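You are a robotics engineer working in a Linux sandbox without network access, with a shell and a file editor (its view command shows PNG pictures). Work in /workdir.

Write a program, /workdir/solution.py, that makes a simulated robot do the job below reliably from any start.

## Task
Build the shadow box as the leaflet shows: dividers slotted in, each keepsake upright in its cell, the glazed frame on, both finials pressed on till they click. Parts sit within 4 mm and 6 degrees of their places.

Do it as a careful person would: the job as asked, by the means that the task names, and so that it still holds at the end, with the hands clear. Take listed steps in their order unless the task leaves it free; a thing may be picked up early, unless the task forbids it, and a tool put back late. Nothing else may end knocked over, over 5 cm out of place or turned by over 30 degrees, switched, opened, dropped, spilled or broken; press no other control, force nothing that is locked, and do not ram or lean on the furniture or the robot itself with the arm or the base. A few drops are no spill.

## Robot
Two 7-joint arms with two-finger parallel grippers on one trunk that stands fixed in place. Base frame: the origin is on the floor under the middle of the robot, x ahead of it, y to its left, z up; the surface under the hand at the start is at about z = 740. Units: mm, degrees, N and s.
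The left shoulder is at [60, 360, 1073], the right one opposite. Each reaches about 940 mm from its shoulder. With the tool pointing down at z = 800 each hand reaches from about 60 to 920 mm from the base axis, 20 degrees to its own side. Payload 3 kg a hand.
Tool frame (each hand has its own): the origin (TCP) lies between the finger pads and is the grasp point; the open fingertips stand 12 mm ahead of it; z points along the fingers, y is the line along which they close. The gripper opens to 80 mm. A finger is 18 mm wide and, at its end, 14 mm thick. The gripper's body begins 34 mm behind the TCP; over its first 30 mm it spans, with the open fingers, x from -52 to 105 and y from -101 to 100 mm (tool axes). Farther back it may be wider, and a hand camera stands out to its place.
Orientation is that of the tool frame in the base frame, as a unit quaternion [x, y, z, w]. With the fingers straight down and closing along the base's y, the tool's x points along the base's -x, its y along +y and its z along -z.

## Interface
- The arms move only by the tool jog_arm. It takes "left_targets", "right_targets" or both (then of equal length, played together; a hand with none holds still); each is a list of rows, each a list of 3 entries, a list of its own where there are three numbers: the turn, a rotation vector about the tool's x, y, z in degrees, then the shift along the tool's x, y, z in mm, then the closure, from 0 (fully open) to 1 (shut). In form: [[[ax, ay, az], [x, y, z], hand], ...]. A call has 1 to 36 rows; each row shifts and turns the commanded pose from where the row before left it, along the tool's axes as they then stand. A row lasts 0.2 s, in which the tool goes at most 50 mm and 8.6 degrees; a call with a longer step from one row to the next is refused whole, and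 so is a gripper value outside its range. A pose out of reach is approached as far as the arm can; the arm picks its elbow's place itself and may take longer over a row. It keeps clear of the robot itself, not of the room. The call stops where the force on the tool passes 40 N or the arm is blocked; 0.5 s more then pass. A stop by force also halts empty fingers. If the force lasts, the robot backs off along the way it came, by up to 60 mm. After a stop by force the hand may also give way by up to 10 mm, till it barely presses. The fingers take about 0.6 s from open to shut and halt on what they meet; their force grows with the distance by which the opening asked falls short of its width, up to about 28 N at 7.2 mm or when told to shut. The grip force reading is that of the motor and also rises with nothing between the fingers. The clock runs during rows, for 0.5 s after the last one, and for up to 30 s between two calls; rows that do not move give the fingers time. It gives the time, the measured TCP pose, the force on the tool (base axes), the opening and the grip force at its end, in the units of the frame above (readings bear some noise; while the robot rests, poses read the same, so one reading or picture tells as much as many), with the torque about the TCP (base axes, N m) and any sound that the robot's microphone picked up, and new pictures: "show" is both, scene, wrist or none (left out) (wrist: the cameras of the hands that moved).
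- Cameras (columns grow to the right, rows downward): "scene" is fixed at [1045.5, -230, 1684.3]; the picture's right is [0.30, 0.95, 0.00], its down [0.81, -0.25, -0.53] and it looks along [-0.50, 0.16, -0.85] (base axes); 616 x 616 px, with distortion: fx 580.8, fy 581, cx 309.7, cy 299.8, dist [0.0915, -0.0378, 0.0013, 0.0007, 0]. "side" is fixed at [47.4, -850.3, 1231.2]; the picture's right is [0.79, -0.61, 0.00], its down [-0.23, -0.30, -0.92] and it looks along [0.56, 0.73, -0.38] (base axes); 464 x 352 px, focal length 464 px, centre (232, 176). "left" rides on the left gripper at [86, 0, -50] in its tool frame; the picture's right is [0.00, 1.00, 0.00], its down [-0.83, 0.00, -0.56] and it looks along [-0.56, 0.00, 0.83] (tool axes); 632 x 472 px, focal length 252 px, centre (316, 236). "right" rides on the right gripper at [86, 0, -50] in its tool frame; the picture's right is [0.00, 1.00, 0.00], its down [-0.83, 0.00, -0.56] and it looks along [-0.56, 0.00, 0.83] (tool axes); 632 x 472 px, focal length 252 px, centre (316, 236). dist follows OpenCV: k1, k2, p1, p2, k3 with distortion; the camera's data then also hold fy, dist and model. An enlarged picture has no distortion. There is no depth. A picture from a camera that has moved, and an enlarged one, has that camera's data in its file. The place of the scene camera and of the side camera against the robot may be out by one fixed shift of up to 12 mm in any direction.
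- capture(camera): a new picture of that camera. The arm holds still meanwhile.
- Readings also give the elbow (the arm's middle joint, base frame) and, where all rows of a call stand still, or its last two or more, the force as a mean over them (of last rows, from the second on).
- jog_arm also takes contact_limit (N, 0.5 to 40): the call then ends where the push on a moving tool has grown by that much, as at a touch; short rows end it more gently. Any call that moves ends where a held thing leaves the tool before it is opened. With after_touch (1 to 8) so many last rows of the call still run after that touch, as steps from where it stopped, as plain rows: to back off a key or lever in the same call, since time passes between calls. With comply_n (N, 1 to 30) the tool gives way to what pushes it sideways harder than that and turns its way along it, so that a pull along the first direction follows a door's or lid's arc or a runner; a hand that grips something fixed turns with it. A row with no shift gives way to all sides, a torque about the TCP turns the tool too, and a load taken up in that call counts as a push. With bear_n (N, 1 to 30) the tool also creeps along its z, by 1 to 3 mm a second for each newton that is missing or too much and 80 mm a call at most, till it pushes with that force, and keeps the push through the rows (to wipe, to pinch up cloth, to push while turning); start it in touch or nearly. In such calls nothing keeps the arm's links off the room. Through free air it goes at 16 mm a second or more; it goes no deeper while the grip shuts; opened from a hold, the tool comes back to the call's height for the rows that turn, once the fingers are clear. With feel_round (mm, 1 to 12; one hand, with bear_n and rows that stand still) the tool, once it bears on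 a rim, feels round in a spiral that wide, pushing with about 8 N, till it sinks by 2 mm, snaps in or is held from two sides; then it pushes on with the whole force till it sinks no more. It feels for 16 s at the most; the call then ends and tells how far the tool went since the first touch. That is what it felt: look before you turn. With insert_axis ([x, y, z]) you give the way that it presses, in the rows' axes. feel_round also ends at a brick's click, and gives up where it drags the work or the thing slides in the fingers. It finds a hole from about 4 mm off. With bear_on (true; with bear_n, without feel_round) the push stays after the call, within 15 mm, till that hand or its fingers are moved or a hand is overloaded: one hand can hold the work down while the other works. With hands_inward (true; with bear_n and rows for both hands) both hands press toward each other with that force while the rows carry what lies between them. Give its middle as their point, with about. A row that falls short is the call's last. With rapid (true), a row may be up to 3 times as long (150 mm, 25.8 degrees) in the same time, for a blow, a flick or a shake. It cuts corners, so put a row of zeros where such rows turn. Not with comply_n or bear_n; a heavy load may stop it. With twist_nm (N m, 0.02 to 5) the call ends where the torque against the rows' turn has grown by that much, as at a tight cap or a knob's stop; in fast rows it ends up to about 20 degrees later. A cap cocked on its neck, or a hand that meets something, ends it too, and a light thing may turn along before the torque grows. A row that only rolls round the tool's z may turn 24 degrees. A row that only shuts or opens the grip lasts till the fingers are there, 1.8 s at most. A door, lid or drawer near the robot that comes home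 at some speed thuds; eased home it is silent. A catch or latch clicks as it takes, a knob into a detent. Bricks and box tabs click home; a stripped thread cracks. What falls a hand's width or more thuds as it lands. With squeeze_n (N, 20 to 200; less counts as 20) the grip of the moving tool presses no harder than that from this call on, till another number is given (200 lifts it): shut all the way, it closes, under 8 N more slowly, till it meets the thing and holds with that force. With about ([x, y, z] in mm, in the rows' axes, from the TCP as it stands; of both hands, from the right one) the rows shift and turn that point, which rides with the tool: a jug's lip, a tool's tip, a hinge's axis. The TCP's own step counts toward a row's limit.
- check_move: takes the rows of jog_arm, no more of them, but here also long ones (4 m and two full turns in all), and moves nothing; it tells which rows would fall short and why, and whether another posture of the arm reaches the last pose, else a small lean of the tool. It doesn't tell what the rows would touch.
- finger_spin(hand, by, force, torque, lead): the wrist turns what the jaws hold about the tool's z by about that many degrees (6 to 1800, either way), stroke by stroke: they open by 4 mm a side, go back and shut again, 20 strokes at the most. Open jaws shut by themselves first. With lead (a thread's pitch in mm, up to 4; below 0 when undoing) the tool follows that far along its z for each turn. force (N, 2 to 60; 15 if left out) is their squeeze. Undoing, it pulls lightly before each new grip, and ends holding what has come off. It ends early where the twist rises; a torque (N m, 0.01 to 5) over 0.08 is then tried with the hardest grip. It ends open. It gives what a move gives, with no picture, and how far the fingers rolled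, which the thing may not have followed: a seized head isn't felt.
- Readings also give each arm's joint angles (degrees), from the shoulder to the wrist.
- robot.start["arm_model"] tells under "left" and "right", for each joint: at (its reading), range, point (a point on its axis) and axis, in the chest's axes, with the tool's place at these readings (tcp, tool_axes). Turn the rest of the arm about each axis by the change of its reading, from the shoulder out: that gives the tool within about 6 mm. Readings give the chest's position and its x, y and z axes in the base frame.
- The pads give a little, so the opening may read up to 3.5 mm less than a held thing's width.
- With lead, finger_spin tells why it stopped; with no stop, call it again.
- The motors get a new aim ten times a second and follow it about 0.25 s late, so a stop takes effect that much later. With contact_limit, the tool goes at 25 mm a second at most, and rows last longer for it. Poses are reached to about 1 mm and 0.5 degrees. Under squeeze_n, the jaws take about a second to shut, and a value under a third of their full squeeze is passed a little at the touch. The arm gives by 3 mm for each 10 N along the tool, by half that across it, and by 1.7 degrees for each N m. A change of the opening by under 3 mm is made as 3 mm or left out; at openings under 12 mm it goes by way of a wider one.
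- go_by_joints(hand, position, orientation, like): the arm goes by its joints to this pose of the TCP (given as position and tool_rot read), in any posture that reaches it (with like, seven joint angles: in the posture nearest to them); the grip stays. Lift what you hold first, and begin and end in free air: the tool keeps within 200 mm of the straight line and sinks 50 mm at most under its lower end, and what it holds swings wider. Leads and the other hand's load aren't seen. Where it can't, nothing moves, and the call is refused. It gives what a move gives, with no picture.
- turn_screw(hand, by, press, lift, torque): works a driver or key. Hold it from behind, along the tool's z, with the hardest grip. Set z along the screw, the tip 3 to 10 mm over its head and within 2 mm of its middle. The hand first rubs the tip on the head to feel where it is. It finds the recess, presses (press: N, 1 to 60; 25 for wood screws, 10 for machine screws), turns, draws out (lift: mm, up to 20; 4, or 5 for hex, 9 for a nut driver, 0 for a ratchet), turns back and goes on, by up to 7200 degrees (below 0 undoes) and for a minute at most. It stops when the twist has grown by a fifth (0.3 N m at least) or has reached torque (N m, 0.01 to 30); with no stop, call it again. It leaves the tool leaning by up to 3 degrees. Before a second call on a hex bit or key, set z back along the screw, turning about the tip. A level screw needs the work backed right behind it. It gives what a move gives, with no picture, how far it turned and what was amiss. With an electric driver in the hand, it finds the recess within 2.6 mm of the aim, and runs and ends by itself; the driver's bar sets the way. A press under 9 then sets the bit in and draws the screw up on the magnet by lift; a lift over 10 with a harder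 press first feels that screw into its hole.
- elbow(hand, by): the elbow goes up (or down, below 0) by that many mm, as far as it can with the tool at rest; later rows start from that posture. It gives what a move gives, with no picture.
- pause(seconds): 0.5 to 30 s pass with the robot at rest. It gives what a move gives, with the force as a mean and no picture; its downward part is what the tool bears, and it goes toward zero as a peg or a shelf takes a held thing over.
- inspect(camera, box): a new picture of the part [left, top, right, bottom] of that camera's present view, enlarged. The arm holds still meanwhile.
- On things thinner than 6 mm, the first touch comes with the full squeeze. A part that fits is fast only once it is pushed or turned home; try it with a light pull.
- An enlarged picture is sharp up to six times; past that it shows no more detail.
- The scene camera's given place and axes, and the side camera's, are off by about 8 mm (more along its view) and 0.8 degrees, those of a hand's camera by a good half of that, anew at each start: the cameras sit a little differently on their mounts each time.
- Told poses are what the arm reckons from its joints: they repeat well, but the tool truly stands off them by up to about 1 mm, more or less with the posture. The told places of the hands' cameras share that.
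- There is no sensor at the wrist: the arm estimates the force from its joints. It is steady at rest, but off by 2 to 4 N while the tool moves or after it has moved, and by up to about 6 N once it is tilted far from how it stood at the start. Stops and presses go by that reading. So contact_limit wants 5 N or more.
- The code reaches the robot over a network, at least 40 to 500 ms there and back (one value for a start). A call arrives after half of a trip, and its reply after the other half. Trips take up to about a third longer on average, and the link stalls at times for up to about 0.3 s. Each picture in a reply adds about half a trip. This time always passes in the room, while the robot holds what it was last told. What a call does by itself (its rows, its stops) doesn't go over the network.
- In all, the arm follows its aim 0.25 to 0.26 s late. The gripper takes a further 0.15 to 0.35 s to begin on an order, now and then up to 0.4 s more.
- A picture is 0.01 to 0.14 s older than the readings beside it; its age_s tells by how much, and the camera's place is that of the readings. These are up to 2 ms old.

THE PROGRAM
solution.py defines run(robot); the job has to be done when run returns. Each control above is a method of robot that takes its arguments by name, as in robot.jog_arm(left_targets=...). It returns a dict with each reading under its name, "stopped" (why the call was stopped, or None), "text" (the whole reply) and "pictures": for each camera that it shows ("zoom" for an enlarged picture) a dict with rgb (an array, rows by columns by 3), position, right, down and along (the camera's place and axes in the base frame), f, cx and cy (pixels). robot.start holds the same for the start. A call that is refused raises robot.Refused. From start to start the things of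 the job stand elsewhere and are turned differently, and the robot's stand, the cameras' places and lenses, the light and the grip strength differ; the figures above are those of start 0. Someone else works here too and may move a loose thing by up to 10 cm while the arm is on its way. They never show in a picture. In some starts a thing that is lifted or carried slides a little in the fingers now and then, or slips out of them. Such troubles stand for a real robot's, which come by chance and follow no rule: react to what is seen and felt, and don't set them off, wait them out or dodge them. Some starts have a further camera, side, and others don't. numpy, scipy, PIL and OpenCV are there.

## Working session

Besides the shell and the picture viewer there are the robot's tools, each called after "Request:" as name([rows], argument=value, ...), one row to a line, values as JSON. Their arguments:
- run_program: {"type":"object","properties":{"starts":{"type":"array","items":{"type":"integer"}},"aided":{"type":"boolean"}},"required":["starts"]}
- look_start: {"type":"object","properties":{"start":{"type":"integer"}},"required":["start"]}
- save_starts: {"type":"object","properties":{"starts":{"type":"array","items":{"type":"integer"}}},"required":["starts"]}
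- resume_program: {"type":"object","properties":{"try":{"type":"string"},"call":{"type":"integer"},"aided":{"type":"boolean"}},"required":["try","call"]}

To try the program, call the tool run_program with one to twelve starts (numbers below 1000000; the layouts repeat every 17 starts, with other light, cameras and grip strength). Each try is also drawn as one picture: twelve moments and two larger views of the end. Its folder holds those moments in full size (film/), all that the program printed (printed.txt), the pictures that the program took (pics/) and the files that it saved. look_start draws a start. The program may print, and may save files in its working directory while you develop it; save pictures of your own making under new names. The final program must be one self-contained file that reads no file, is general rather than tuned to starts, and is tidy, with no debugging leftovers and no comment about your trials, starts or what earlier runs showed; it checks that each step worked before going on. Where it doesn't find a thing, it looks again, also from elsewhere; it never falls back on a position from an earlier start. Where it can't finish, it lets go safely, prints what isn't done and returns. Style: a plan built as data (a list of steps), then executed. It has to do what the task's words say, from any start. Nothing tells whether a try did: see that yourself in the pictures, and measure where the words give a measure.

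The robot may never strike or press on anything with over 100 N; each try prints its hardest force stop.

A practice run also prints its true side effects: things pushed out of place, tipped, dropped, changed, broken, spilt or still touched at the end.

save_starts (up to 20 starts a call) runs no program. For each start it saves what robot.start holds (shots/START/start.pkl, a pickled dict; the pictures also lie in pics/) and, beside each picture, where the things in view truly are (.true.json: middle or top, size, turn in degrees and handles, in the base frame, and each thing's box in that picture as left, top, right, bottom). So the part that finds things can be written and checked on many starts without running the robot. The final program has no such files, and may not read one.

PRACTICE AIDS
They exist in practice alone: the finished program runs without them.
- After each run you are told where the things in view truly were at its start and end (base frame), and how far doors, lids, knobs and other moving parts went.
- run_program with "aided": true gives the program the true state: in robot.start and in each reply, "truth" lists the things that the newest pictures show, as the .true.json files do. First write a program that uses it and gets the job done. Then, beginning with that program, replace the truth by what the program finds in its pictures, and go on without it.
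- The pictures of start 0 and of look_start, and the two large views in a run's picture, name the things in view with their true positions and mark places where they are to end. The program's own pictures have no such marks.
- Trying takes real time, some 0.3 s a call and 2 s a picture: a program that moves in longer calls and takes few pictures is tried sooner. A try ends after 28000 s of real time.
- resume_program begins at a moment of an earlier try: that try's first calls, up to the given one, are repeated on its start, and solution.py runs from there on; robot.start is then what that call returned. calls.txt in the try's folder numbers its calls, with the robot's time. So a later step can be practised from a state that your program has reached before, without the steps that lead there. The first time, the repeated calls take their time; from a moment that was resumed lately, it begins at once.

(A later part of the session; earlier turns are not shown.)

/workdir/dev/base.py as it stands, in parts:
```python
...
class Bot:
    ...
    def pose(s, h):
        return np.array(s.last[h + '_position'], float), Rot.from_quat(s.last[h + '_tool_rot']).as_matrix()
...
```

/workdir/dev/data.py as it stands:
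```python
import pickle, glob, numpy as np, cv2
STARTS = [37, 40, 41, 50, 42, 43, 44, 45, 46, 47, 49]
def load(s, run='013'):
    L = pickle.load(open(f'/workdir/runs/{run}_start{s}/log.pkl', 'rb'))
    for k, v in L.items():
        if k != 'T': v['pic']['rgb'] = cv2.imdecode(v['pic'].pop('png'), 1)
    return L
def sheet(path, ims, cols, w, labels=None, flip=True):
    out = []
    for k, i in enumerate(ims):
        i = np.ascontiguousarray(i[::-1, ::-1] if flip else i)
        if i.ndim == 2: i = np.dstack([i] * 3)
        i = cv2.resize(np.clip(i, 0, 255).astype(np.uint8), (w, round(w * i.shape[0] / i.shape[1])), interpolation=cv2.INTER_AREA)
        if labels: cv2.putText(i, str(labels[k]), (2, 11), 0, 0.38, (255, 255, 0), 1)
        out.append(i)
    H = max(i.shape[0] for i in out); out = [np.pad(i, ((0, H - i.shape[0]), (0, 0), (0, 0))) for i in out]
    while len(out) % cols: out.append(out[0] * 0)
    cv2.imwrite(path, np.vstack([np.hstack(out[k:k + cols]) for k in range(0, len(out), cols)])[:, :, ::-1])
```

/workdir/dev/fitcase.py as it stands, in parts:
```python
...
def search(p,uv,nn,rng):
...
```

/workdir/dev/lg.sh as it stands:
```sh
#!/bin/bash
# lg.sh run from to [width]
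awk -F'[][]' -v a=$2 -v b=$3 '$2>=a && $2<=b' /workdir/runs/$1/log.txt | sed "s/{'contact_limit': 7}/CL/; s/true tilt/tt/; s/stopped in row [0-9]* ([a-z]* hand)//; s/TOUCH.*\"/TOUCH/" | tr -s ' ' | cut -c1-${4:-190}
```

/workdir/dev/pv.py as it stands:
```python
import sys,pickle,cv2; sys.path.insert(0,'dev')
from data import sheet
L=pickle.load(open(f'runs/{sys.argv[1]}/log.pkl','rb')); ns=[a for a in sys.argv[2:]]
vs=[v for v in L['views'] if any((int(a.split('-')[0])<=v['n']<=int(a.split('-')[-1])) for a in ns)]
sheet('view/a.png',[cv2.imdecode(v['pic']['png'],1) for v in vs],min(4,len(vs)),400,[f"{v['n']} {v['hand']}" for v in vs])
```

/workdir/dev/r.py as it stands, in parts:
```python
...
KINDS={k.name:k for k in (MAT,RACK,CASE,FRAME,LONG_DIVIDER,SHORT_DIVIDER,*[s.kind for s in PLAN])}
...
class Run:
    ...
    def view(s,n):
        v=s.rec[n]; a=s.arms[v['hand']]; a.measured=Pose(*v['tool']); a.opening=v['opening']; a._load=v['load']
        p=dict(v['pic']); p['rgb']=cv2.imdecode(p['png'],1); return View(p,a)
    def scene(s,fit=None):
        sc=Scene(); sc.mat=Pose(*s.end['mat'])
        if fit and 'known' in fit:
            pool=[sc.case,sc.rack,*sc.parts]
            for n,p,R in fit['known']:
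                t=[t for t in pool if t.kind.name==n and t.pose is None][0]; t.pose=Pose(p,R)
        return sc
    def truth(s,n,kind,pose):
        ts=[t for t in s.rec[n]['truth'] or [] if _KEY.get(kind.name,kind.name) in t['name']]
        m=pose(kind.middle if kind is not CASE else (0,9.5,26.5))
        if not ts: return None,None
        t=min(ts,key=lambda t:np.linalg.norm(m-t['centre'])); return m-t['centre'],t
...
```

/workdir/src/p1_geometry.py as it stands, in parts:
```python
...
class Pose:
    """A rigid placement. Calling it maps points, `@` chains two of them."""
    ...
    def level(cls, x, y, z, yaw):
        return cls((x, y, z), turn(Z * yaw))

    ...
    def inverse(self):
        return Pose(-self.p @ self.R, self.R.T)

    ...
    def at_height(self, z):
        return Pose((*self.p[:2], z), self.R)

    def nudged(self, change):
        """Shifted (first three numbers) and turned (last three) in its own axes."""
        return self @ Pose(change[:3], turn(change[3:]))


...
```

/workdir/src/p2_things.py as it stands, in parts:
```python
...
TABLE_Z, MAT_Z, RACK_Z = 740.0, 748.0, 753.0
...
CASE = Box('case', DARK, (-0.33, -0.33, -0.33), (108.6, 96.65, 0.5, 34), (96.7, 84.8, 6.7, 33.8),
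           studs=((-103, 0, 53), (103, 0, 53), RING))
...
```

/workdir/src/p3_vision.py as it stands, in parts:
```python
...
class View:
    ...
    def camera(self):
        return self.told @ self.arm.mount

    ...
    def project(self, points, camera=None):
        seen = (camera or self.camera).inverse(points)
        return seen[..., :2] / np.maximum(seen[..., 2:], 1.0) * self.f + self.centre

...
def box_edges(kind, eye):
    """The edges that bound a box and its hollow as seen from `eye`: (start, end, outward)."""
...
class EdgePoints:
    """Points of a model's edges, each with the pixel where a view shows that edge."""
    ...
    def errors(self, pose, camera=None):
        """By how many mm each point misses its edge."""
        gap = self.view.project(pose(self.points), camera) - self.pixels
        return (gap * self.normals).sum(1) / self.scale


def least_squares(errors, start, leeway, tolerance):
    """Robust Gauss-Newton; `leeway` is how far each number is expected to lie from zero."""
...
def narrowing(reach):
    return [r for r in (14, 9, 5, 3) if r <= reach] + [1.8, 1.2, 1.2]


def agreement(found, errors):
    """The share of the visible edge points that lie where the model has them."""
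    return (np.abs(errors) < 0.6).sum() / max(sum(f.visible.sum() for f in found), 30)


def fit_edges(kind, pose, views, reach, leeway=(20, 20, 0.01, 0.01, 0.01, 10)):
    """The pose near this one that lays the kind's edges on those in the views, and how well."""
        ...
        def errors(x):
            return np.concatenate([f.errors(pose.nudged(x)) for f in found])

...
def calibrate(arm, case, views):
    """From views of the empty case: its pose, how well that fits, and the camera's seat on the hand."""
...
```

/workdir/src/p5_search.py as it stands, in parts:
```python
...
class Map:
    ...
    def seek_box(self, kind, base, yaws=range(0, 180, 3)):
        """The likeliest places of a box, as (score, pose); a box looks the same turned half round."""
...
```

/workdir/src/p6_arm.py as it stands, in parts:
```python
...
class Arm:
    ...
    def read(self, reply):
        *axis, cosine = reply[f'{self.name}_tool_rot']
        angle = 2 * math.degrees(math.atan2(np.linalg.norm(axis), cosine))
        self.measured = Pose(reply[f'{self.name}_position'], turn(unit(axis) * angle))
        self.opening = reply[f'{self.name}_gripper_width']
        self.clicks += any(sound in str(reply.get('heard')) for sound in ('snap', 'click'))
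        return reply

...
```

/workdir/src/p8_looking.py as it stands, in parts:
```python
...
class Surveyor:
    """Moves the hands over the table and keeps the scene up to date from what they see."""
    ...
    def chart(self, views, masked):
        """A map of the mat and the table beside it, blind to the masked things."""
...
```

```bash
cd /workdir && cat > dev/ov.py <<'E'
"""ov.py run n [n..]: views with the edge fit that ended at call n drawn in"""
exec(open('dev/r.py').read())
def overlay(v,kind,pose,reach=1.2,scale=1):
    im=np.clip(v.raw,0,255).astype(np.uint8).copy(); im=cv2.resize(im,None,fx=scale,fy=scale)
    e=EdgePoints(v,kind,pose,reach)
    for a,b,_ in box_edges(kind,pose.inverse(v.camera.p)):
        p=(v.project(pose([a,b]))*scale*16).round().astype(int); cv2.line(im,tuple(p[0]),tuple(p[1]),(255,0,255),1,cv2.LINE_AA,4)
    for p,r in zip(e.pixels,e.errors(pose)): cv2.circle(im,tuple((p*scale*16).round().astype(int)),20,(255,255,0) if abs(r)<.6 else (255,0,0),-1,cv2.LINE_AA,4)
    return im
if __name__=='__main__':
    R=Run(sys.argv[1]); ims=[]
    for n in sys.argv[2:]:
        f=[f for f in R.fits if f['views'][-1]==int(n)][-1]
        ims+=[overlay(R.view(k),KINDS[f['kind']],Pose(*f['end'])) for k in f['views']]
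    sheet('view/a.png',ims,min(len(ims),2),632,['']*len(ims),flip=False)
E
python dev/ov.py 019_start108 62 92; sed -n '/def sheet/,$p' dev/data.py
```

```text
def sheet(path, ims, cols, w, labels=None, flip=True):
    out = []
    for k, i in enumerate(ims):
        i = np.ascontiguousarray(i[::-1, ::-1] if flip else i)
        if i.ndim == 2: i = np.dstack([i] * 3)
        i = cv2.resize(np.clip(i, 0, 255).astype(np.uint8), (w, round(w * i.shape[0] / i.shape[1])), interpolation=cv2.INTER_AREA)
        if labels: cv2.putText(i, str(labels[k]), (2, 11), 0, 0.38, (255, 255, 0), 1)
        out.append(i)
    H = max(i.shape[0] for i in out); out = [np.pad(i, ((0, H - i.shape[0]), (0, 0), (0, 0))) for i in out]
    while len(out) % cols: out.append(out[0] * 0)
    cv2.imwrite(path, np.vstack([np.hstack(out[k:k + cols]) for k in range(0, len(out), cols)])[:, :, ::-1])
```

View /workdir/view/a.png

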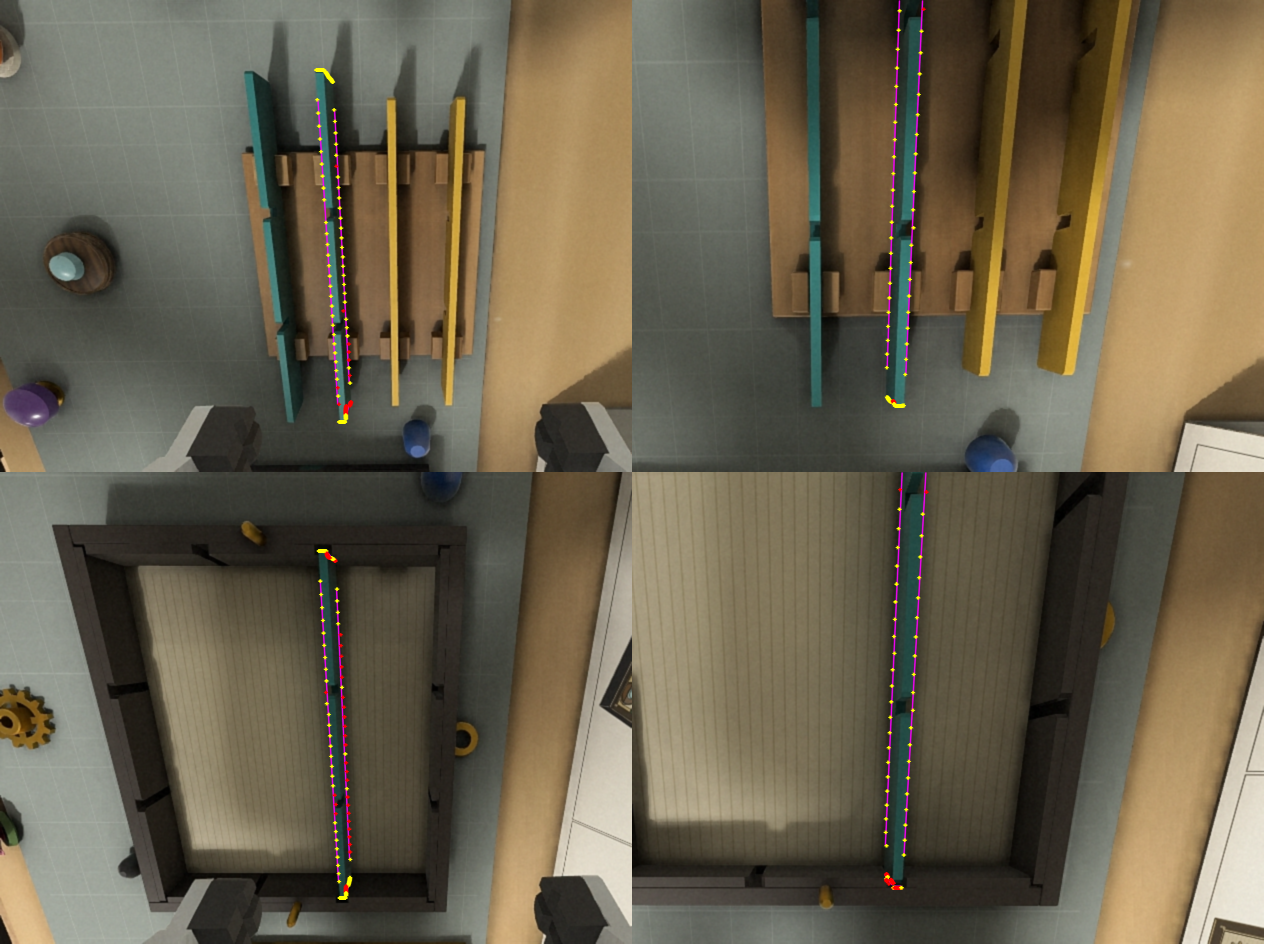

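```bash
cd /workdir && cat > /tmp/t.py <<'E'
exec(open('dev/r.py').read())
import os
for d in sorted(glob.glob('runs/019*')):
    try: R=Run(os.path.basename(d))
    except Exception as e: continue
    ce=[R.truth(f['views'][0],CASE,Pose(*f['end']))[0] for f in R.fits if f['kind']=='case' and R.rec[f['views'][0]]['hand']=='left' and len(f['views'])==1]
    ce=[c for c in ce if c is not None]
    if not ce: continue
    out=[]
    for f in R.fits:
        if 'divider' in f['kind'] and f['reach']==14:
            kind=KINDS[f['kind']]; P=Pose(*f['start']); e,t=R.truth(f['views'][0],kind,P)
            if t is None or t['centre'][1]<200 or abs(t['centre'][2]-766)>.6: continue
            vs=[R.view(n) for n in f['views']]
            F,q=fit_edges(kind,Pose.level(*P.p[:2],753,P.yaw),vs,14); G=Pose(*f['end'])
            out.append(f"{f['kind'][0]} {R.truth(f['views'][0],kind,F)[0][:2]} q{q:.2f} free {R.truth(f['views'][0],kind,G)[0][1:]} {G.tilt:.1f}")
    print(d[-3:],'case',ce[0][:2],' | '.join(out[:4]))
E
python /tmp/t.py
```

```text
102 case [-1.5  0.8] l [-1.6  0.2] q0.57 free [-1.2 -1.9] 0.0 | l [-1.9 -0.6] q0.57 free [-1.9 -1.8] 0.3 | l [-2.  -0.6] q0.53 free [-1.9 -2. ] 0.1 | l [-2.1 -0.3] q0.54 free [-1.4 -2.1] 0.2
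105 case [-3.   0.2] l [-1.5  0.9] q0.73 free [-0.  -1.4] 0.0 | l [-1.4  1.1] q0.66 free [-0.  -1.5] 0.2 | l [-1.8  0.3] q0.54 free [-0.4 -1.8] 0.2 | s [-0.7  0.7] q0.70 free [ 0.3 -1.4] 0.4
106 case [-0.4  0.6] l [-0.5  1.3] q0.64 free [ 0.4 -2. ] 0.7 | l [-0.3  0.8] q0.74 free [ 0.5 -2. ] 0.3 | s [-0.3  0.5] q0.68 free [ 0.4 -1.5] 0.2 | s [-0.6  1. ] q0.77 free [ 0.6 -1.1] 0.3
108 case [-0.4  0.4] l [-0.5  1.2] q0.57 free [ 0.4 -2.8] 1.3
109 case [ 0.2 -0.2] l [ 0.6 -0.2] q0.74 free [-0.2 -1.2] 0.2
110 case [-1.1  0.5] l [-1.   0.5] q0.71 free [ 0.2 -1.4] 0.2 | l [-1.3  0.5] q0.79 free [ 0.1 -1.6] 0.8 | l [-1.5  0.7] q0.61 free [ 0.1 -1.9] 0.7 | l [-1.2  0.4] q0.72 free [ 0.  -1.8] 0.7
112 case [ 0.3 -0.1] l [-1.1  0. ] q0.53 free [-0.6 -1.8] 0.1 | l [-1.   0.5] q0.60 free [-0.6 -1.9] 0.4 | s [-1.3  0.1] q0.64 free [-0.6 -1.6] 0.4 | s [-0.8 -0.5] q0.79 free [-1.  -1.3] 0.6
117 case [ 0.2 -0.6] l [ 0.2 -0.9] q0.72 free [-1. -1.] 0.4 | l [ 0.6 -1.4] q0.77 free [-1.1 -1.5] 0.2 | s [ 0.4 -0.7] q0.77 free [-0.9 -0.2] 0.6 | s [ 0.6 -1.4] q0.68 free [-1.2 -1.3] 0.1
118 case [0.9 2.1] l [ 0.6 -0.7] q0.72 free [-0.4 -1.3] 0.4 | l [ 0.7 -0.2] q0.64 free [-0.1 -1.6] 0.0 | l [0.4 0.5] q0.68 free [0.4 1.2] 1.4 | s [0.5 0.3] q0.64 free [0.3 0.2] 0.8
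```

```bash
cd /workdir && cat > /tmp/t.py <<'E'
import re,glob,sys
for d in sorted(glob.glob(f'runs/{sys.argv[1]}*')):
    L=open(d+'/log.txt').read().split('\n'); cur=None; ex=None; print('==',d[-3:]); k=0
    for l in L:
        if 'STEP' in l and int(l.split()[2])>3: break
        if 'examined' in l and 'divider' in l: ex=(l.split()[2][0],re.search(r'tilt (\S+) ERR (\[.*\]) true tilt (\d+)',l).groups() if 'ERR' in l else '')
        if 'picked' in l: cur=[l.split()[0],ex]
        elif cur and 'edges case' in l and len(cur)==2: cur.append('case'+re.search(r'ERR (\[.*\])',l).group(1) if 'ERR' in l else '?')
        elif cur and 'jog' in l and 'contact' in l: cur.append(re.search(r'\} \[\S+ \S+ (\S+)\]',l).group(1))
        elif cur and ('SETBACK' in l or 'examined' in l):
            k+=1
            if k<8: print(re.sub(r"\s+",' ',' '.join(map(str,cur)).replace("'",'')))
            cur=None
E
python /tmp/t.py 019 | grep -v "^== 1\(04\|07\|11\|08\)" | cut -c1-150
```

```text
== 102
[72] (l, (0.0, [-1.3 -1.2 -1.9], 0)) case[-1.5 0.8 0.5] 803.5 789.8 789.9 790.2 790.0 790.3 789.8
[136] (l, (0.0, [-1.3 -2. -1.8], 0)) case[-0.7 1.2 0.5] 789.8 789.8 789.9 789.9 790.1 789.5 790.2
[205] (l, (0.0, [-1.3 -1.9 -2. ], 0)) case[-0.3 0.5 0.5] 801.5 776.9
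[241] (l, (0.0, [-1.6 -1.5 -2.1], 0)) case[-1. -0.1 0.5] 782.6
[273] (s, (0.0, [-0.8 -1.6 -2.1], 0)) case[-0.4 -0.8 0.5] 787.0 785.7 777.7
[315] (s, (0.0, [ 1.6 -2.2 -2.6], 0)) case[ 0.2 -0.1 0.5] 778.9
[342] (s, (0.0, [ 1.1 -1.2 -2.1], 0)) case[ 0.9 -0.3 0.5] 777.6
== 105
[68] (l, (0.0, [-1.3 -0. -1.4], 0)) case[-3. 0.2 0.5] 797.6 778.8
[105] (l, (0.0, [ 0.1 -0.8 -2.1], 0)) case[-0.7 0.9 0.5] 777.9
[138] (l, (0.0, [-1.2 -0.1 -1.5], 0)) case[-3. 1.2 0.5] 799.9 790.4 790.8 790.5 790.7 790.3 790.6
[206] (l, (0.0, [-1.5 -0.5 -1.8], 0)) case[-0.5 0.4 0.5] 778.0
[238] (s, (0.0, [-0.7 0.1 -1.4], 0)) case[-0.7 0.3 0.5] 778.3
[268] (s, (0.0, [-0.8 0. 0.1], 0)) case[-1. -0.4 0.5] 778.6
[299] (s, (1.7, [-1.1 -1.6 -0.6], 0)) case[-0.8 0.8 0.5] 803.2 793.9 794.0 794.1 794.2 794.5 793.6
== 106
[88] (l, (0.0, [-0.2 0.1 -2. ], 0)) case[-0.4 0.6 0.5] 778.4
[117] (l, (1.2, [-1. -0.8 -4. ], 0)) case[0.1 0.7 0.5] 777.0
[148] (l, (0.0, [-0.3 0.3 -2. ], 0)) case[-0.1 0.4 0.5] 777.8
[183] (s, (0.0, [-0.3 0.3 -1.5], 0)) case[-0.4 1. 0.5] 778.5
[212] (s, (1.3, [-0.9 0.2 -1.1], 0)) case[1.1 0.4 0.5] 803.2 777.5
[241] (s, (2.4, [ 1. -0.4 -4.4], 0)) case[1.3 0.6 0.5] 778.7
[274] (s, (0.0, [-0.3 0.5 -1.1], 0)) case[0.3 0.9 0.5] 778.4
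[72] (l, (1.3, [ 0. 0.4 -2.8], 0)) case[-0.4 0.4 0.5] 778.3
[102] (l, (0.0, [ 0.1 -0.8 -3. ], 0)) case[0.6 0.3 0.5] 801.1 778.2
[134] (l, (1.8, [-0.1 -2.1 -1.7], 0)) case[0.3 0.4 0.5] 803.4 803.2 790.4 790.2 790.5 790.8 790.4
[191] (l, (6.0, [-0. 0.2 -5.8], 8)) case[0.2 0.5 0.5] 778.4
[218] (l, (0.0, [-0.7 -0.8 -2.6], 0)) case[0.9 1.8 0.5] 801.5 801.6 778.7
[255] (l, (3.1, [ 1.9 -0.6 -4.2], 0)) case[0.8 1.8 0.5] 777.8
[285] (l, (2.8, [ 1.5 0.6 -4.1], 0)) case[0.4 0.6 0.5] 778.8
== 109
[72] (l, (0.0, [ 0.5 -0.2 -1.2], 0)) case[ 0.2 -0.2 0.5] 778.5
[102] (l, (1.7, [ 0.3 -0.9 -3.7], 0)) case[ 0.2 -0.2 0.5] 778.0
[131] (l, (1.5, [-0.4 -1. -4.1], 0)) case[0.3 0.1 0.5] 778.4
[161] (l, (1.6, [-0.5 -0.5 -4.2], 0)) case[0.4 0.2 0.5] 778.2
[187] (l, (1.6, [-0.3 -1.4 -4.1], 0)) case[ 0.4 -0. 0.5] 777.5
[215] (l, (0.0, [ 0.5 -0.9 -3.2], 0)) case[0.4 0. 0.5] 777.6
[242] (l, (1.5, [-0. -1. -4.1], 0)) case[ 1. -0.5 0.5] 777.3
== 110
[69] (l, (0.0, [-1. 0.1 -1.4], 0)) case[-1.1 0.5 0.5] 777.7
== 112
[71] (l, (0.0, [-0.8 -0.6 -1.8], 0)) case[ 0.3 -0.1 0.5] 778.3
[95] (l, (1.8, [-0.3 0.6 -1.8], 0)) case[-0.1 1.1 0.5] 778.5
[122] (l, (0.0, [-0.5 -1.9 -2.7], 0)) case[-0.7 1.3 0.5] 795.3 790.3 789.1 788.7 789.0 788.4 788.8
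[182] (l, (3.8, [-1.3 0.2 -7.6], 8)) case[-0.8 1. 0.5] 779.9
[217] (l, (0.0, [-0.5 -0.7 -1.9], 0)) case[-0.1 -0.4 0.5] 778.3
[247] (l, (0.0, [-0.5 -2.4 -2.5], 0)) case[-0.7 0.9 0.5] 790.2 790.0 790.3 790.1 790.4 790.2 790.4
[315] (l, (3.2, [-1.7 0.6 -8.3], 8)) case[-0. -0. 0.5] 778.2
== 117
[69] (l, (0.0, [ 0.2 -0.9 -1. ], 0)) case[ 0.2 -0.6 0.5] 778.1
[104] (l, (0.0, [ 0.4 -1. -1.5], 0)) case[-0.3 0.6 0.5] 778.4
[135] (l, (1.4, [ 0. -2.5 -0.8], 0)) case[ 0.2 -0.1 0.5] 803.1 790.6 789.6 790.4 790.2 790.7 790.4
[202] (l, (4.6, [0.2 1.3 1.1], 8)) case[ 0. -0.1 0.5] 780.5
[229] (l, (1.5, [ 1.5 -0.6 -3.3], 0)) case[-0.1 -0.5 0.5] 778.0
[256] (l, (2.4, [ 1.2 -1.2 -4. ], 0)) case[ 0.5 -0.2 0.5] 777.1
[282] (l, (2.2, [ 1. -1.3 -3.8], 0)) case[-0.2 1.1 0.5] 801.2 778.9
== 118
[71] (l, (0.0, [ 0.5 -0.2 -1.3], 0)) case[0.9 2.1 0.5] 804.0 778.7
[104] (l, (0.0, [ 0. -0.3 -2.4], 0)) case[1.1 2.2 0.5] 796.4 784.8 784.1 782.3
[149] (l, (2.3, [ 1.1 -2.1 -0.2], 0)) case[0.9 0.1 0.5] 790.6 790.5 791.2 790.9 791.0 790.7 791.3
[214] (l, (7.6, [ 0.2 -0.1 -2.6], 8)) case[0.6 1.8 0.5] 797.1 793.9 790.8 790.5 790.6 789.7 790.6
[274] (l, (9.4, [ 1.1 -0.3 -0.7], 8)) case[ 0.5 -0.6 0.5] 777.9
[298] (l, (2.3, [ 0.1 -1.8 -0.1], 0)) case[ 0.8 -0.3 0.5] 804.3 778.0
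[336] (l, (0.0, [ 0.6 -0.1 -1.6], 0)) case[0.8 2.1 0.5] 790.4 790.1 790.5 790.3 790.4 789.9 790.5
```

```bash
cd /workdir && grep -h "calibrate" runs/019*/log.txt | tr -s ' ' | cut -c1-100 | awk '{printf "%s %s q%s %s %s %s %s| ", $1,$3,$(NF-4) $(NF-3),$(NF-2),$(NF-1),$NF,""; if(NR%4==0)print ""}' | head -20; python dev/pv.py 019_start107 10-20; cp view/a.png view/b.png; python dev/pv.py 019_start111 10-20; python -c "
import cv2,numpy as np
a,b=cv2.imread('view/b.png'),cv2.imread('view/a.png'); cv2.imwrite('view/a.png',np.vstack([a[:300],b[:300]]))"
```

```text
[20] right qq0.89 [-1.6 3.4 -4.4] | [20] right qq0.39 [-0.9 1.7 2.3] | [31] left qq0.81 [-1.9 -1.1 -6.1] | [31] left qq0.26 [-2.3 -3.4 -8.4] | 
[20] right qq0.89 [3.3 1. 4.1] | [20] right qq0.29 [-2.8 4.9 -7.3] | [31] left qq0.85 [-2. 0.7 -6.2] | [31] left qq0.20 [-0.7 -1.1 22.5] | 
[20] right q0.61[ 1.3 -2.1 5.8] | [20] right q0.24[ 0.2 3.2 -20.6] | [40] right q0.85[ 1.6 -2.4 5.5] | [40] right q0.26[ -0.1 2.3 -20.2] | 
[51] left q0.88[ 3.5 -2.9 7.3] | [51] left q0.27[ -0.3 1.8 -19.6] | [20] right q0.43[ 3.8 -0.4 6.8] | [20] right q0.25[ 2.3 5.9 -18.1] | 
[40] right q0.42[ 3.6 -0.3 6.9] | [40] right q0.26[ 3.8 4.8 -18.7] | [60] right q0.50[ 4.3 -0.5 6.9] | [60] right qq0.43 [4.3 1. 0.4] | 
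[20] right qq0.92 [0.1 4.1 4.1] | [20] right q0.42[ 1.6 4.5 -3.5] | [31] left q0.88[ 0.2 3.6 -7.6] | [31] left q0.33[ 6.9 -6. -6.2] | 
[20] right q0.36[ 1.4 -0.2 -3.6] | [20] right qq0.92 [1. 0.3 3.5] | [31] left qq0.85 [-3.3 -0.4 9.3] | [31] left q0.26[ -4.4 4.6 -16.6] | 
[20] right qq0.95 [-6.6 -2. 2.9] | [20] right qq0.52 [-6.2 -1.2 2.6] | [31] left qq0.85 [-5. 1.4 5.4] | [31] left q0.30[ -4.4 4. -19.9] | 
[20] right qq0.55 [2.7 3.7 6.5] | [20] right q0.24[ 2.5 7.8 -19.4] | [40] right qq0.46 [3. 3.1 6.2] | [40] right q0.23[ 3.3 6.4 -10.6] | 
[60] right q0.16[ 5. 4.2 -11.5] | [60] right qq0.60 [2.9 3.9 6.7] | [20] right q0.88[ 1.8 -6.4 5.3] | [20] right q0.22[ -0.3 -0.6 -21.6] | 
[31] left q0.93[ 2.1 -5.5 -2.1] | [31] left q0.27[ 2. 4.7 -3.6] | [20] right qq0.93 [-0.8 -2.5 0.6] | [20] right qq0.44 [-0.3 -1.6 8.4] | 
[31] left q0.93[ 1.7 -3.5 -5.9] | [31] left qq0.25 [-3.9 0.4 -3.1] | [20] right q[1.5 -0.1 3. ] | [20] right q[1.6 -1.8 5. ] | 
[31] left q0.90[ 1.1 -1.9 -0.5] | [31] left q0.27[-5.6 -0.6 2. ] | 
```

View /workdir/view/a.png

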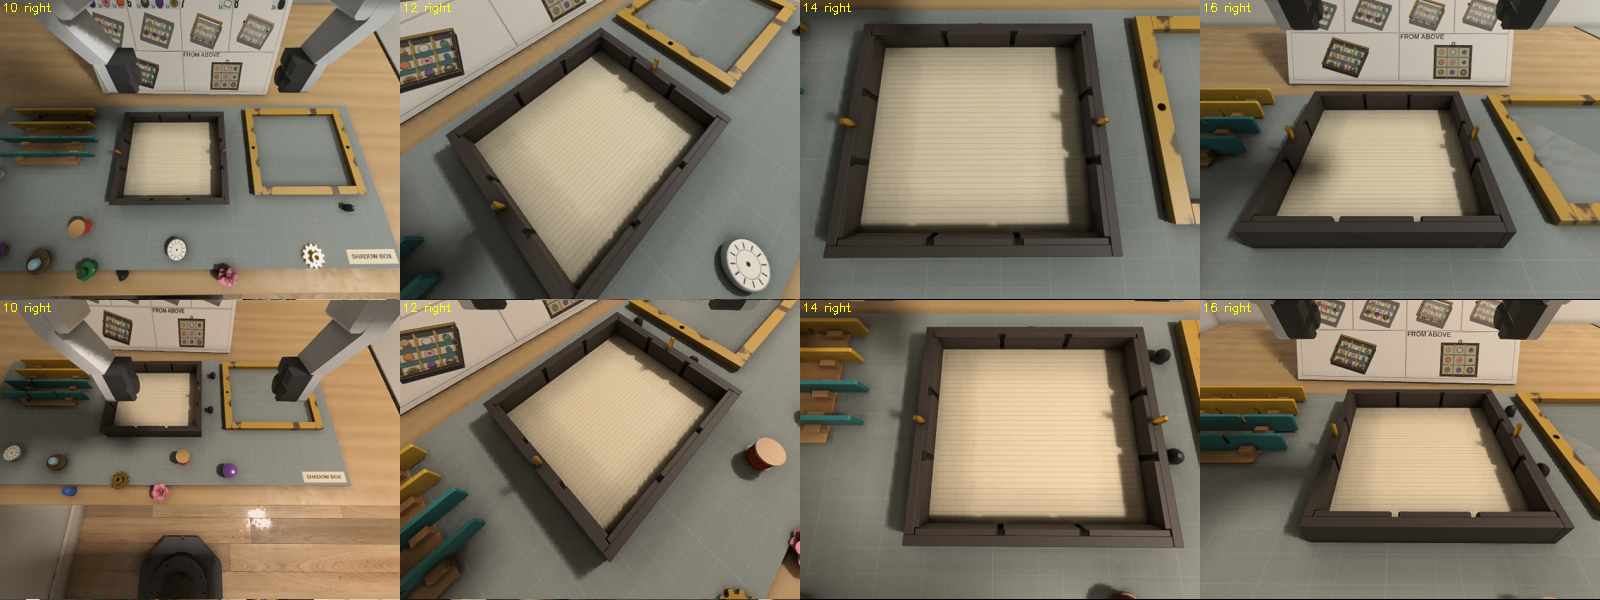

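```bash
cd /workdir && cat > /tmp/t.py <<'E'
exec(open('dev/r.py').read())
for name,ns in (('019_start107',range(12,21,2)),('019_start107',range(52,61,2)),('019_start111',range(12,21,2)),('019_start106',range(12,21,2)),('019_start110',range(12,21,2))):
    R=Run(name); arm=R.arms['right']; arm.mount=Pose(); vs=[R.view(n) for n in ns]
    t=[t for t in R.rec[ns[1]]['truth'] if 'case' in t['name']][0]
    C=Pose.level(*t['centre'][:2],748,t['yaw'])@Pose((0,-9.5,0))
    case,q,arm.mount=calibrate(arm,C,vs); print(name,round(q,2),case.p-C.p,arm.mount.p,np.degrees(cv2.Rodrigues(arm.mount.R)[0].ravel()))
    for v,n in zip(vs,ns):
        e=EdgePoints(v,CASE,case,1.2); F,q=fit_edges(CASE,case,[v],5,(5,5,5,.01,.01,2))
        print('   ',n,round(agreement([e],e.errors(case)),2),'own',F.p-case.p,round(F.yaw-case.yaw,2),round(q,2),'age',R.rec[n]['pic']['age_s'],'lens',v.tool.inverse(v.told.p))
E
python /tmp/t.py; sed -n 11,21p runs/019_start107/calls.txt | tr '\n' ';'
```

```text
019_start107 0.9 [0.6 0.3 0.1] [ 4.7 -0.6  6.9] [-0.3 -0.   0. ]
    12 0.81 own [-0.4  0.   0.2] -0.01 0.87 age 0.027 lens [ 85.5   0.6 -50.2]
    14 0.85 own [0.1 0.3 0.3] -0.01 0.91 age 0.049 lens [ 85.4   0.5 -50.5]
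    16 0.92 own [ 0.1 -0.1  0.1] 0.02 0.92 age 0.048 lens [ 85.6   0.6 -49.7]
    18 0.95 own [-0.1 -0.1  0.2] 0.02 0.95 age 0.038 lens [ 85.7  -0.5 -50.1]
    20 0.94 own [-0.1  0.1 -0.3] -0.0 0.96 age 0.038 lens [ 86.5  -0.6 -50. ]
019_start107 0.93 [ 0.3  0.2 -0. ] [ 4.8 -0.7  7. ] [-0.3 -0.   0. ]
    52 0.92 own [-0.1  0.4  0. ] -0.04 0.9 age 0.03 lens [ 85.9   0.9 -50.1]
    54 0.89 own [0.1 0.2 0.1] -0.03 0.92 age 0.019 lens [ 85.3   0.2 -50.4]
    56 0.93 own [ 0.  -0.1  0.1] 0.04 0.93 age 0.041 lens [ 85.5   0.2 -49.9]
    58 0.97 own [-0.1 -0.1 -0.1] 0.03 0.97 age 0.021 lens [ 85.7  -0.3 -50.2]
    60 0.95 own [-0.1  0.1 -0. ] 0.01 0.95 age 0.021 lens [ 86.5  -0.7 -50.2]
019_start111 0.89 [ 0.1  0.9 -0.2] [3.2 3.4 6.5] [-0.2  0.2 -0.2]
    12 0.98 own [-0.2  0.   0. ] -0.02 0.93 age 0.031 lens [ 86.9  -0.2 -50.1]
    14 0.92 own [ 0.2 -0.1  0.1] 0.04 0.94 age 0.021 lens [ 86.9   0.4 -50. ]
    16 0.89 own [-0.   0.1  0.1] -0.03 0.89 age 0.02 lens [ 86.8   0.5 -50.6]
    18 0.94 own [-0.1  0.1  0. ] 0.01 0.93 age 0.03 lens [ 85.8   1.  -50.2]
    20 0.73 own [ 0.2  0.  -0.4] 0.04 0.82 age 0.021 lens [ 85.3   0.2 -49.9]
019_start106 0.87 [ 0.5  0.8 -0.1] [ 1.4 -2.2  5.6] [ 0.2  0.1 -0.3]
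    12 0.84 own [0.1 0.  0.1] 0.05 0.82 age 0.121 lens [ 86.1   0.8 -50.5]
    14 0.87 own [ 0.1 -0.2  0.1] -0.0 0.95 age 0.093 lens [ 85.9   0.4 -50.5]
    16 0.89 own [-0.   0.1 -0.1] -0.01 0.87 age 0.099 lens [ 85.9   0.6 -49.9]
    18 0.88 own [-0.1 -0.   0.1] -0.03 0.88 age 0.104 lens [ 85.5  -0.5 -50.2]
    20 0.9 own [-0.1  0.1 -0.2] 0.02 0.92 age 0.109 lens [ 86.1  -0.8 -50.1]
019_start110 0.95 [-1.3 -0.2  0.1] [-6.6 -2.   2.9] [ 0.  -0.3 -0. ]
    12 1.0 own [-0.1  0.1  0.1] 0.05 0.99 age 0.089 lens [ 86.4  -0.5 -50.3]
    14 0.96 own [ 0. -0. -0.] -0.0 0.96 age 0.097 lens [ 86.5  -0.2 -50.2]
    16 0.92 own [ 0.1 -0.  -0.1] -0.01 0.91 age 0.115 lens [ 86.9  -0.2 -50.6]
    18 0.95 own [-0.1 -0.   0.1] -0.04 0.97 age 0.098 lens [ 86.8   0.3 -50.3]
    20 0.94 own [0.  0.  0.3] -0.01 0.95 age 0.101 lens [ 86.2   0.5 -50.2]
11 24.2 s jog_arm;12 24.6 s inspect;13 28.0 s jog_arm;14 28.4 s inspect;15 31.6 s jog_arm;16 32.0 s inspect;17 35.7 s jog_arm;18 36.2 s inspect;19 40.1 s jog_arm;20 40.6 s inspect;21 45.8 s jog_arm;
```

```bash
cd /workdir && cat > /tmp/t.py <<'E'
exec(open('dev/r.py').read())
for name,ns in (('019_start107',range(12,21,2)),('019_start111',range(12,21,2)),('019_start106',range(12,21,2))):
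    R=Run(name); arm=R.arms['right']
    for a in R.arms.values(): a.mount=Pose()
    vs=[R.view(n) for n in ns]; first=[R.view(n) for n in sorted(R.rec) if n<=10]
    S=Surveyor.__new__(Surveyor); S.scene=R.scene()
    case=S.chart(first,[]).seek_box(CASE,MAT_Z)[0][1]
    t=[t for t in R.rec[ns[1]]['truth'] if 'case' in t['name']][0]
    C=Pose.level(*t['centre'][:2],748,t['yaw'])@Pose((0,-9.5,0)); print(name,case.p-C.p,case.yaw)
    case, x = case.at_height(MAT_Z), np.zeros(12)
    leeway = [4, 4, 8, 0.5, 0.5, 0.5, 30, 30, 0.5, 0.01, 0.01, 10]
    for span in [14, *narrowing(14),*narrowing(9)]:
        arm.mount = Pose().nudged(x[:6])
        found = [EdgePoints(view, CASE, case.nudged(x[6:]), span) for view in vs]
        def errors(y): return np.concatenate([f.errors(case.nudged(y[6:]), f.view.told.nudged(y[:6])) for f in found])
        x = least_squares(errors, x, leeway, span / 2.5); print('  ',span,x[:6],case.nudged(x[6:]).p-C.p,round(x[11],1),round(agreement(found,errors(x)),2))
E
python /tmp/t.py | head -32
```

```text
019_start107 [ -1.5 -23.    0. ] 90.0
   14 [1.9 5.1 7.  0.6 0.1 0.6] [  2.5 -21.7  -0.3] -0.6 0.16
   14 [3.  2.6 8.2 0.2 0.2 0.1] [  2.  -21.4  -0. ] -0.1 0.19
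   9 [ 4.8 -0.1  7.5 -0.3 -0.  -0.1] [  1.  -22.3   0. ] 0.2 0.34
   5 [ 4.6 -0.3  7.  -0.2  0.  -0.1] [  0.6 -22.9   0. ] 0.1 0.4
   3 [ 4.3 -0.6  7.  -0.3  0.1 -0.1] [  0.6 -22.9   0. ] 0.2 0.4
   1.8 [ 4.3 -0.7  6.8 -0.3  0.1 -0.1] [  0.4 -22.6   0.1] 0.2 0.45
   1.2 [ 3.9 -0.5  6.7 -0.3  0.2 -0. ] [  0.5 -22.7   0.1] 0.2 0.45
   1.2 [ 3.8 -0.5  6.8 -0.3  0.2 -0. ] [  0.5 -22.9   0.1] 0.2 0.43
   9 [ 4.6 -0.4  7.4 -0.3  0.  -0.1] [  0.9 -22.5   0. ] 0.1 0.35
   5 [ 4.6 -0.3  7.  -0.2  0.  -0.1] [  0.7 -22.9   0. ] 0.1 0.4
   3 [ 4.4 -0.6  7.  -0.3  0.1 -0.1] [  0.6 -22.9   0. ] 0.2 0.4
   1.8 [ 4.3 -0.7  6.8 -0.3  0.2 -0.1] [  0.4 -22.6   0.1] 0.2 0.46
   1.2 [ 3.9 -0.5  6.7 -0.2  0.2 -0. ] [  0.4 -22.6   0.1] 0.2 0.45
   1.2 [ 3.9 -0.4  6.7 -0.2  0.2 -0. ] [  0.5 -22.7   0.1] 0.2 0.44
019_start111 [-5.5 -2.   0. ] 90.0
   14 [-0.3  3.8  6.3  0.   0.7  0.7] [-0.3  1.5 -1. ] -1.0 0.36
   14 [ 3.1  3.7  7.  -0.1  0.3  0.1] [ 0.4  1.8 -0.8] -0.4 0.39
   9 [ 2.7  3.7  6.8 -0.1  0.3  0. ] [ 0.2  1.6 -0.3] -0.4 0.58
   5 [ 2.7  3.7  6.7 -0.1  0.3 -0.1] [ 0.2  1.1 -0.3] -0.2 0.73
   3 [ 2.8  3.7  6.6 -0.1  0.3 -0.1] [ 0.2  1.  -0.2] -0.2 0.74
   1.8 [ 3.1  3.6  6.5 -0.2  0.3 -0.2] [ 0.2  0.9 -0.2] -0.2 0.9
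   1.2 [ 3.2  3.4  6.5 -0.2  0.2 -0.1] [ 0.1  0.9 -0.2] -0.2 0.89
   1.2 [ 3.2  3.4  6.5 -0.2  0.2 -0.2] [ 0.1  0.9 -0.2] -0.2 0.9
   9 [ 2.7  3.8  6.8 -0.1  0.4 -0. ] [ 0.2  1.5 -0.4] -0.3 0.61
   5 [ 2.7  3.7  6.7 -0.1  0.3 -0.1] [ 0.2  1.1 -0.3] -0.2 0.73
   3 [ 2.8  3.7  6.6 -0.1  0.3 -0.1] [ 0.2  1.  -0.2] -0.2 0.74
   1.8 [ 3.1  3.6  6.5 -0.2  0.3 -0.2] [ 0.2  0.9 -0.2] -0.2 0.89
   1.2 [ 3.2  3.4  6.5 -0.2  0.2 -0.1] [ 0.1  0.9 -0.2] -0.2 0.89
   1.2 [ 3.2  3.4  6.5 -0.2  0.2 -0.2] [ 0.1  0.9 -0.2] -0.2 0.9
019_start106 [ 2.  31.6  0. ] 90.0
   14 [-0.1  1.   5.7  0.8  0.4 -0.4] [ 1.7 23.8 -0. ] 0.3 0.17
```

```bash
cd /workdir && dev/lg.sh 019_start105 470 530 210 | grep -v align; echo; dev/lg.sh 019_start105 893 935 260 | grep -v align; echo; dev/lg.sh 019_start112 920 965 260 | grep -v align; echo;  dev/lg.sh 019_start110 95 115 260
```

```text
[472] jog right CL [669.3, -71.9, 806.8] F [0.8, -2.7, 3.3] w 2.9 []
[480] edges case [478, 480] shift [-0.6 -2.9 -0. ] 0.29 tilt 0.0 q 0.83 ERR [-0.6 0.4 0.5] tt 0 yaw 179.0
[480] examined case [636.6 -79.1 748. ] yaw 178.7 tilt 0.0 ERR [-0.6 0.4 0.5] tt 0 yaw 179.0
[485] edges short divider [483, 485] shift [ 0.5 -11.1 -4.4] 1.53 tilt 12.9 q 0.65 ERR [-0.1 -1.9 23.6] tt 0 yaw -91.0
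[485] edges short divider [483, 485] shift [-0. -0.8 0.2] -0.01 tilt 12.9 q 0.61 ERR [-0.2 -2.7 23.8] tt 0 yaw -91.0
[485] examined short divider [669.8 -86.7 777.6] yaw -91.0 tilt 12.9 ERR [-0.2 -2.7 23.8] tt 0 yaw -91.0
[485] misplacement [ 9.1 43.3]
[486] transfer right cost 4.6 open 18.5 drop 0 grip [ 0. 0. 25.] pick [669.9 -81.2 802. ] [-12.9 0.3 0. 89. ] put [669.6 -79.9 779. ] [ 0. 0. -0. 88.7]
[492] edges short divider [492] shift [-0.3 1.4 -0.3] -0.23 tilt 12.9 q 0.56 ERR [-0.5 -1.3 23.5] tt 0 yaw -91.0
[493] jog right CL [669.9, -81.8, 802.0] F [0.8, 2.1, -0.2] w 18.8 []
[495] picked w 0.0 short [-0.5 0. -0.1]
[496] SETBACK the short divider slipped
[503] edges case [501, 503] shift [-0.2 0.4 0. ] 0.02 tilt 0.0 q 0.87 ERR [-0.7 0.7 0.5] tt 0 yaw 179.0
[503] examined case [636.5 -78.8 748. ] yaw 178.8 tilt 0.0 ERR [-0.7 0.7 0.5] tt 0 yaw 179.0
[528] assign short divider False None

[893] transfer left cost 0.4 open 29.6 drop 0 grip [ 0. 0. 27.] pick [440.7 187.5 775.4] [0. 0. 0. 0.] put [569.6 -20.4 781. ] [ 0. 0. -0. -0.6]
[900] jog left CL [440.0, 187.9, 776.1] F [-1.7, -0.5, 1.4] w 29.6 []
[902] jog left {} [440.0, 187.4, 796.0] F [-0.8, -0.3, -0.2] w 0.0 [': the held thing left the tool; the commanded pose is now the measured one']
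[902] SETBACK : the held thing left the tool; the commanded pose is now the measured one
[909] edges case [907, 909] shift [ 0.2 -0.1 -0. ] 0.00 tilt 0.0 q 0.71 ERR [-0.9 0.3 0.5] tt 0 yaw 179.0
[909] examined case [635.2 -79.2 748. ] yaw 179.4 tilt 0.0 ERR [-0.9 0.3 0.5] tt 0 yaw 179.0
[935] assign nest True [440.8 186.6 746. ] yaw 0.0 tilt 0.0

[935] assign finial True [ 348.2 -325. 746. ] yaw 0.0 tilt 0.0
[936] jog left {} [435.3, 371.9, 995.8] F [0.6, 1.0, 0.4] w 79.6 ['the left forearm leant on something, up to 63 N', ': the arm was blocked; the commanded pose is now the measured one']
[936] SETBACK : the arm was blocked; the commanded pose is now the measured one
[939] jog left {} [430.8, 396.9, 999.6] F [0.1, -0.8, 0.3] w 79.6 ['the left forearm leant on something, up to 36 N', ': the arm was blocked; the commanded pose is now the measured one']
[939] SETBACK : the arm was blocked; the commanded pose is now the measured one
[940] jog left {} [430.9, 396.9, 999.8] F [0.3, -1.1, 0.2] w 79.6 ['the left forearm leant on something, up to 6 N']
[943] jog right {} [554.9, 45.0, 978.7] F [0.3, -2.2, -1.4] w 79.6 ['the left forearm leant on something, up to 11 N']
[945] jog right {} [630.2, -44.9, 978.1] F [-0.9, -0.2, -0.2] w 79.6 ['the left forearm leant on something, up to 11 N']
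[946] edges glazed frame [944, 946] shift [0.3 0.1 0. ] 0.02 tilt 0.0 q 0.81 ERR [-0.4 -1.6 -0.2] tt 0 yaw -86.0
[946] examined glazed frame [531.6 0.4 782. ] yaw -86.3 tilt 0.0 ERR [-0.4 -1.6 -0.2] tt 0 yaw -86.0
[948] jog right {} [360.7, -248.6, 852.4] F [0.3, -0.3, -0.7] w 79.6 ['the left forearm leant on something, up to 16 N']
[950] jog right {} [382.4, -325.3, 873.6] F [-1.0, 0.2, -0.1] w 79.6 ['the left forearm leant on something, up to 18 N']
[952] jog right {} [361.5, -398.3, 854.0] F [-0.7, 0.3, 0.0] w 79.6 ['the left forearm leant on something, up to 17 N']
[953] round finial [949, 951, 953] shift [ 0.8 -2.6 1.6] tilt 27 like [2.5 2.7 2.7] ERR [ 0. -0.7 0.1] tt 0 yaw 26.0
[953] examined finial [ 349.3 -327.4 747.5] yaw 0.0 tilt 0.0 ERR [ 0.3 -0.4 -0. ] tt 0 yaw 26.0
[953] misplacement [465.1 47. ]
[954] transfer right cost 9.4 open 29 drop 0 grip [ 1.3 0. 16.1] pick [ 350.5 -327.4 763.5] [ 0. 8. -0. 0.] put [526.2 103.3 810.6] [-0.5 8. 0. 3.7]
[955] jog right {} [352.6, -327.4, 784.1] F [-0.6, -0.7, -0.1] w 28.8 ['the left forearm leant on something, up to 18 N']
[956] jog right {} [353.3, -327.0, 783.9] F [-1.5, -0.7, -0.8] w 28.8 ['the left forearm leant on something, up to 9 N']
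[957] jog right {} [354.0, -328.0, 785.1] F [-1.4, -0.1, 0.2] w 28.8 ['the left forearm leant on something, up to 9 N']
[958] jog right {} [353.6, -327.1, 783.8] F [-1.5, 0.2, -0.4] w 28.8 ['the left forearm leant on something, up to 9 N']
[959] jog right {} [353.4, -327.0, 784.7] F [-0.8, 0.0, -0.5] w 28.8 ['the left forearm leant on something, up to 8 N']
[961] jog right CL [350.0, -327.5, 763.4] F [0.0, 1.1, -0.2] w 28.8 ['the left forearm leant on something, up to 11 N']
[962] jog right {} [350.1, -327.8, 763.4] F [0.1, 1.0, -0.2] w 13.7 ['the left forearm leant on something, up to 7 N']
[963] jog right {} [349.5, -327.5, 783.8] F [0.3, -1.9, -1.9] w 13.7 ['the left forearm leant on something, up to 11 N']
[963] picked w 13.7 short [-0.4 0. -0.1]
[964] jog right {} [352.2, -323.5, 834.3] F [-1.0, -1.5, -1.7] w 13.5 ['the left forearm leant on something, up to 31 N', ': the arm was blocked; the commanded pose is now the measured one']
[964] SETBACK : the arm was blocked; the commanded pose is now the measured one
[965] jog left {} [430.7, 397.2, 999.9] F [0.7, -0.8, -0.5] w 79.6 ['the left forearm leant on something, up to 9 N']

[98] edges case [96, 98] shift [-0. 0. 0.] -0.02 tilt 0.0 q 0.87 ERR [-1.4 -0.2 0.5] tt 0 yaw -90.0
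[98] examined case [639.1 -50.3 748. ] yaw -89.8 tilt 0.0 ERR [-1.4 -0.2 0.5] tt 0 yaw -90.0
[103] edges long divider [101, 103] shift [ 0.1 -0. -0.3] -0.06 tilt 0.7 q 0.89 ERR [-1.2 0.1 -1.9] tt 0 yaw -90.0
[103] edges long divider [101, 103] shift [ 0. -0. 0.] -0.00 tilt 0.0 q 0.85 ERR [-1.1 -0.1 -1.9] tt 0 yaw -90.0
[103] examined long divider [640.9 219.9 750.6] yaw 90.2 tilt 0.0 ERR [-1.1 -0.1 -1.9] tt 0 yaw -90.0
[103] misplacement [272.1 3.4]
[103] ASIDE long divider
[103] SETBACK no hand can get at the long divider
[110] edges case [108, 110] shift [-0. -0. 0.] -0.02 tilt 0.0 q 0.89 ERR [-1.4 -0.3 0.5] tt 0 yaw -90.0
[110] examined case [639.1 -50.3 748. ] yaw -89.8 tilt 0.0 ERR [-1.4 -0.3 0.5] tt 0 yaw -90.0
[115] edges long divider [113, 115] shift [-0.1 -0.1 0.1] 0.09 tilt 0.7 q 0.84 ERR [-1.3 0. -1.8] tt 0 yaw -90.0
[115] edges long divider [113, 115] shift [0.1 0. 0. ] -0.02 tilt 0.0 q 0.82 ERR [-1.2 -0.1 -1.8] tt 0 yaw -90.0
[115] examined long divider [640.8 219.9 750.7] yaw 90.3 tilt 0.0 ERR [-1.2 -0.1 -1.8] tt 0 yaw -90.0
[115] misplacement [272.1 3.3]
[115] ASIDE long divider
[115] SETBACK no hand can get at the long divider
```

```bash
cd /workdir && ls runs/019_start112/film; sed -n 900,940p runs/019_start112/calls.txt | tr '\n' ';' | cut -c1-900; dev/lg.sh 019_start112 895 936 200 | grep -v align
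```

```text
00_0s.png
01_54s.png
02_102s.png
03_167s.png
04_264s.png
05_369s.png
06_561s.png
07_730s.png
08_901s.png
09_1113s.png
10_1300s.png
11_1447s.png
900 1252.7 s capture;901 1255.2 s jog_arm;902 1255.3 s capture;903 1255.6 s check_move;904 1259.6 s jog_arm;905 1259.7 s inspect;906 1262.3 s jog_arm;907 1262.4 s inspect;908 1264.5 s jog_arm;909 1264.5 s inspect;910 1268.5 s jog_arm;911 1268.6 s check_move;912 1271.4 s jog_arm;913 1271.5 s capture;914 1271.7 s check_move;915 1274.3 s jog_arm;916 1274.3 s capture;917 1274.5 s check_move;918 1277.3 s jog_arm;919 1277.4 s capture;920 1277.5 s check_move;921 1279.9 s jog_arm;922 1280.0 s capture;923 1282.5 s jog_arm;924 1282.6 s check_move;925 1284.6 s jog_arm;926 1284.7 s capture;927 1284.8 s check_move;928 1287.5 s jog_arm;929 1287.6 s capture;930 1287.8 s check_move;931 1290.6 s jog_arm;932 1290.7 s capture;933 1290.8 s check_move;934 1293.4 s jog_arm;935 1293.5 s capture;936 1297.1 s jog_arm;937 1297.9 s jog_arm;938 1298.7 s jog_arm;939 1299.9 s jog_arm;940 1300.7 s jog_arm;
[897] round finial [893, 895, 897] shift [-8.8 8.4 -0.9] tilt 137 like [ 0. -0.2 -0.1] ERR [286.4 318.4 -2.4] tt 0 yaw 26.0
[902] assign finial True [640.2 35. 746. ] yaw 0.0 tilt 0.0
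[909] round finial [905, 907, 909] shift [-2.9 -4.7 11.8] tilt 49 like [ 1.1 1.1 -0.1] ERR [288.3 357.3 10.3] tt 0 yaw 26.0
[935] assign finial True [ 348.2 -325. 746. ] yaw 0.0 tilt 0.0
[936] jog left {} [435.3, 371.9, 995.8] F [0.6, 1.0, 0.4] w 79.6 ['the left forearm leant on something, up to 63 N', ': the arm was blocked; the commanded pose is now the measured one']
[936] SETBACK : the arm was blocked; the commanded pose is now the measured one
```

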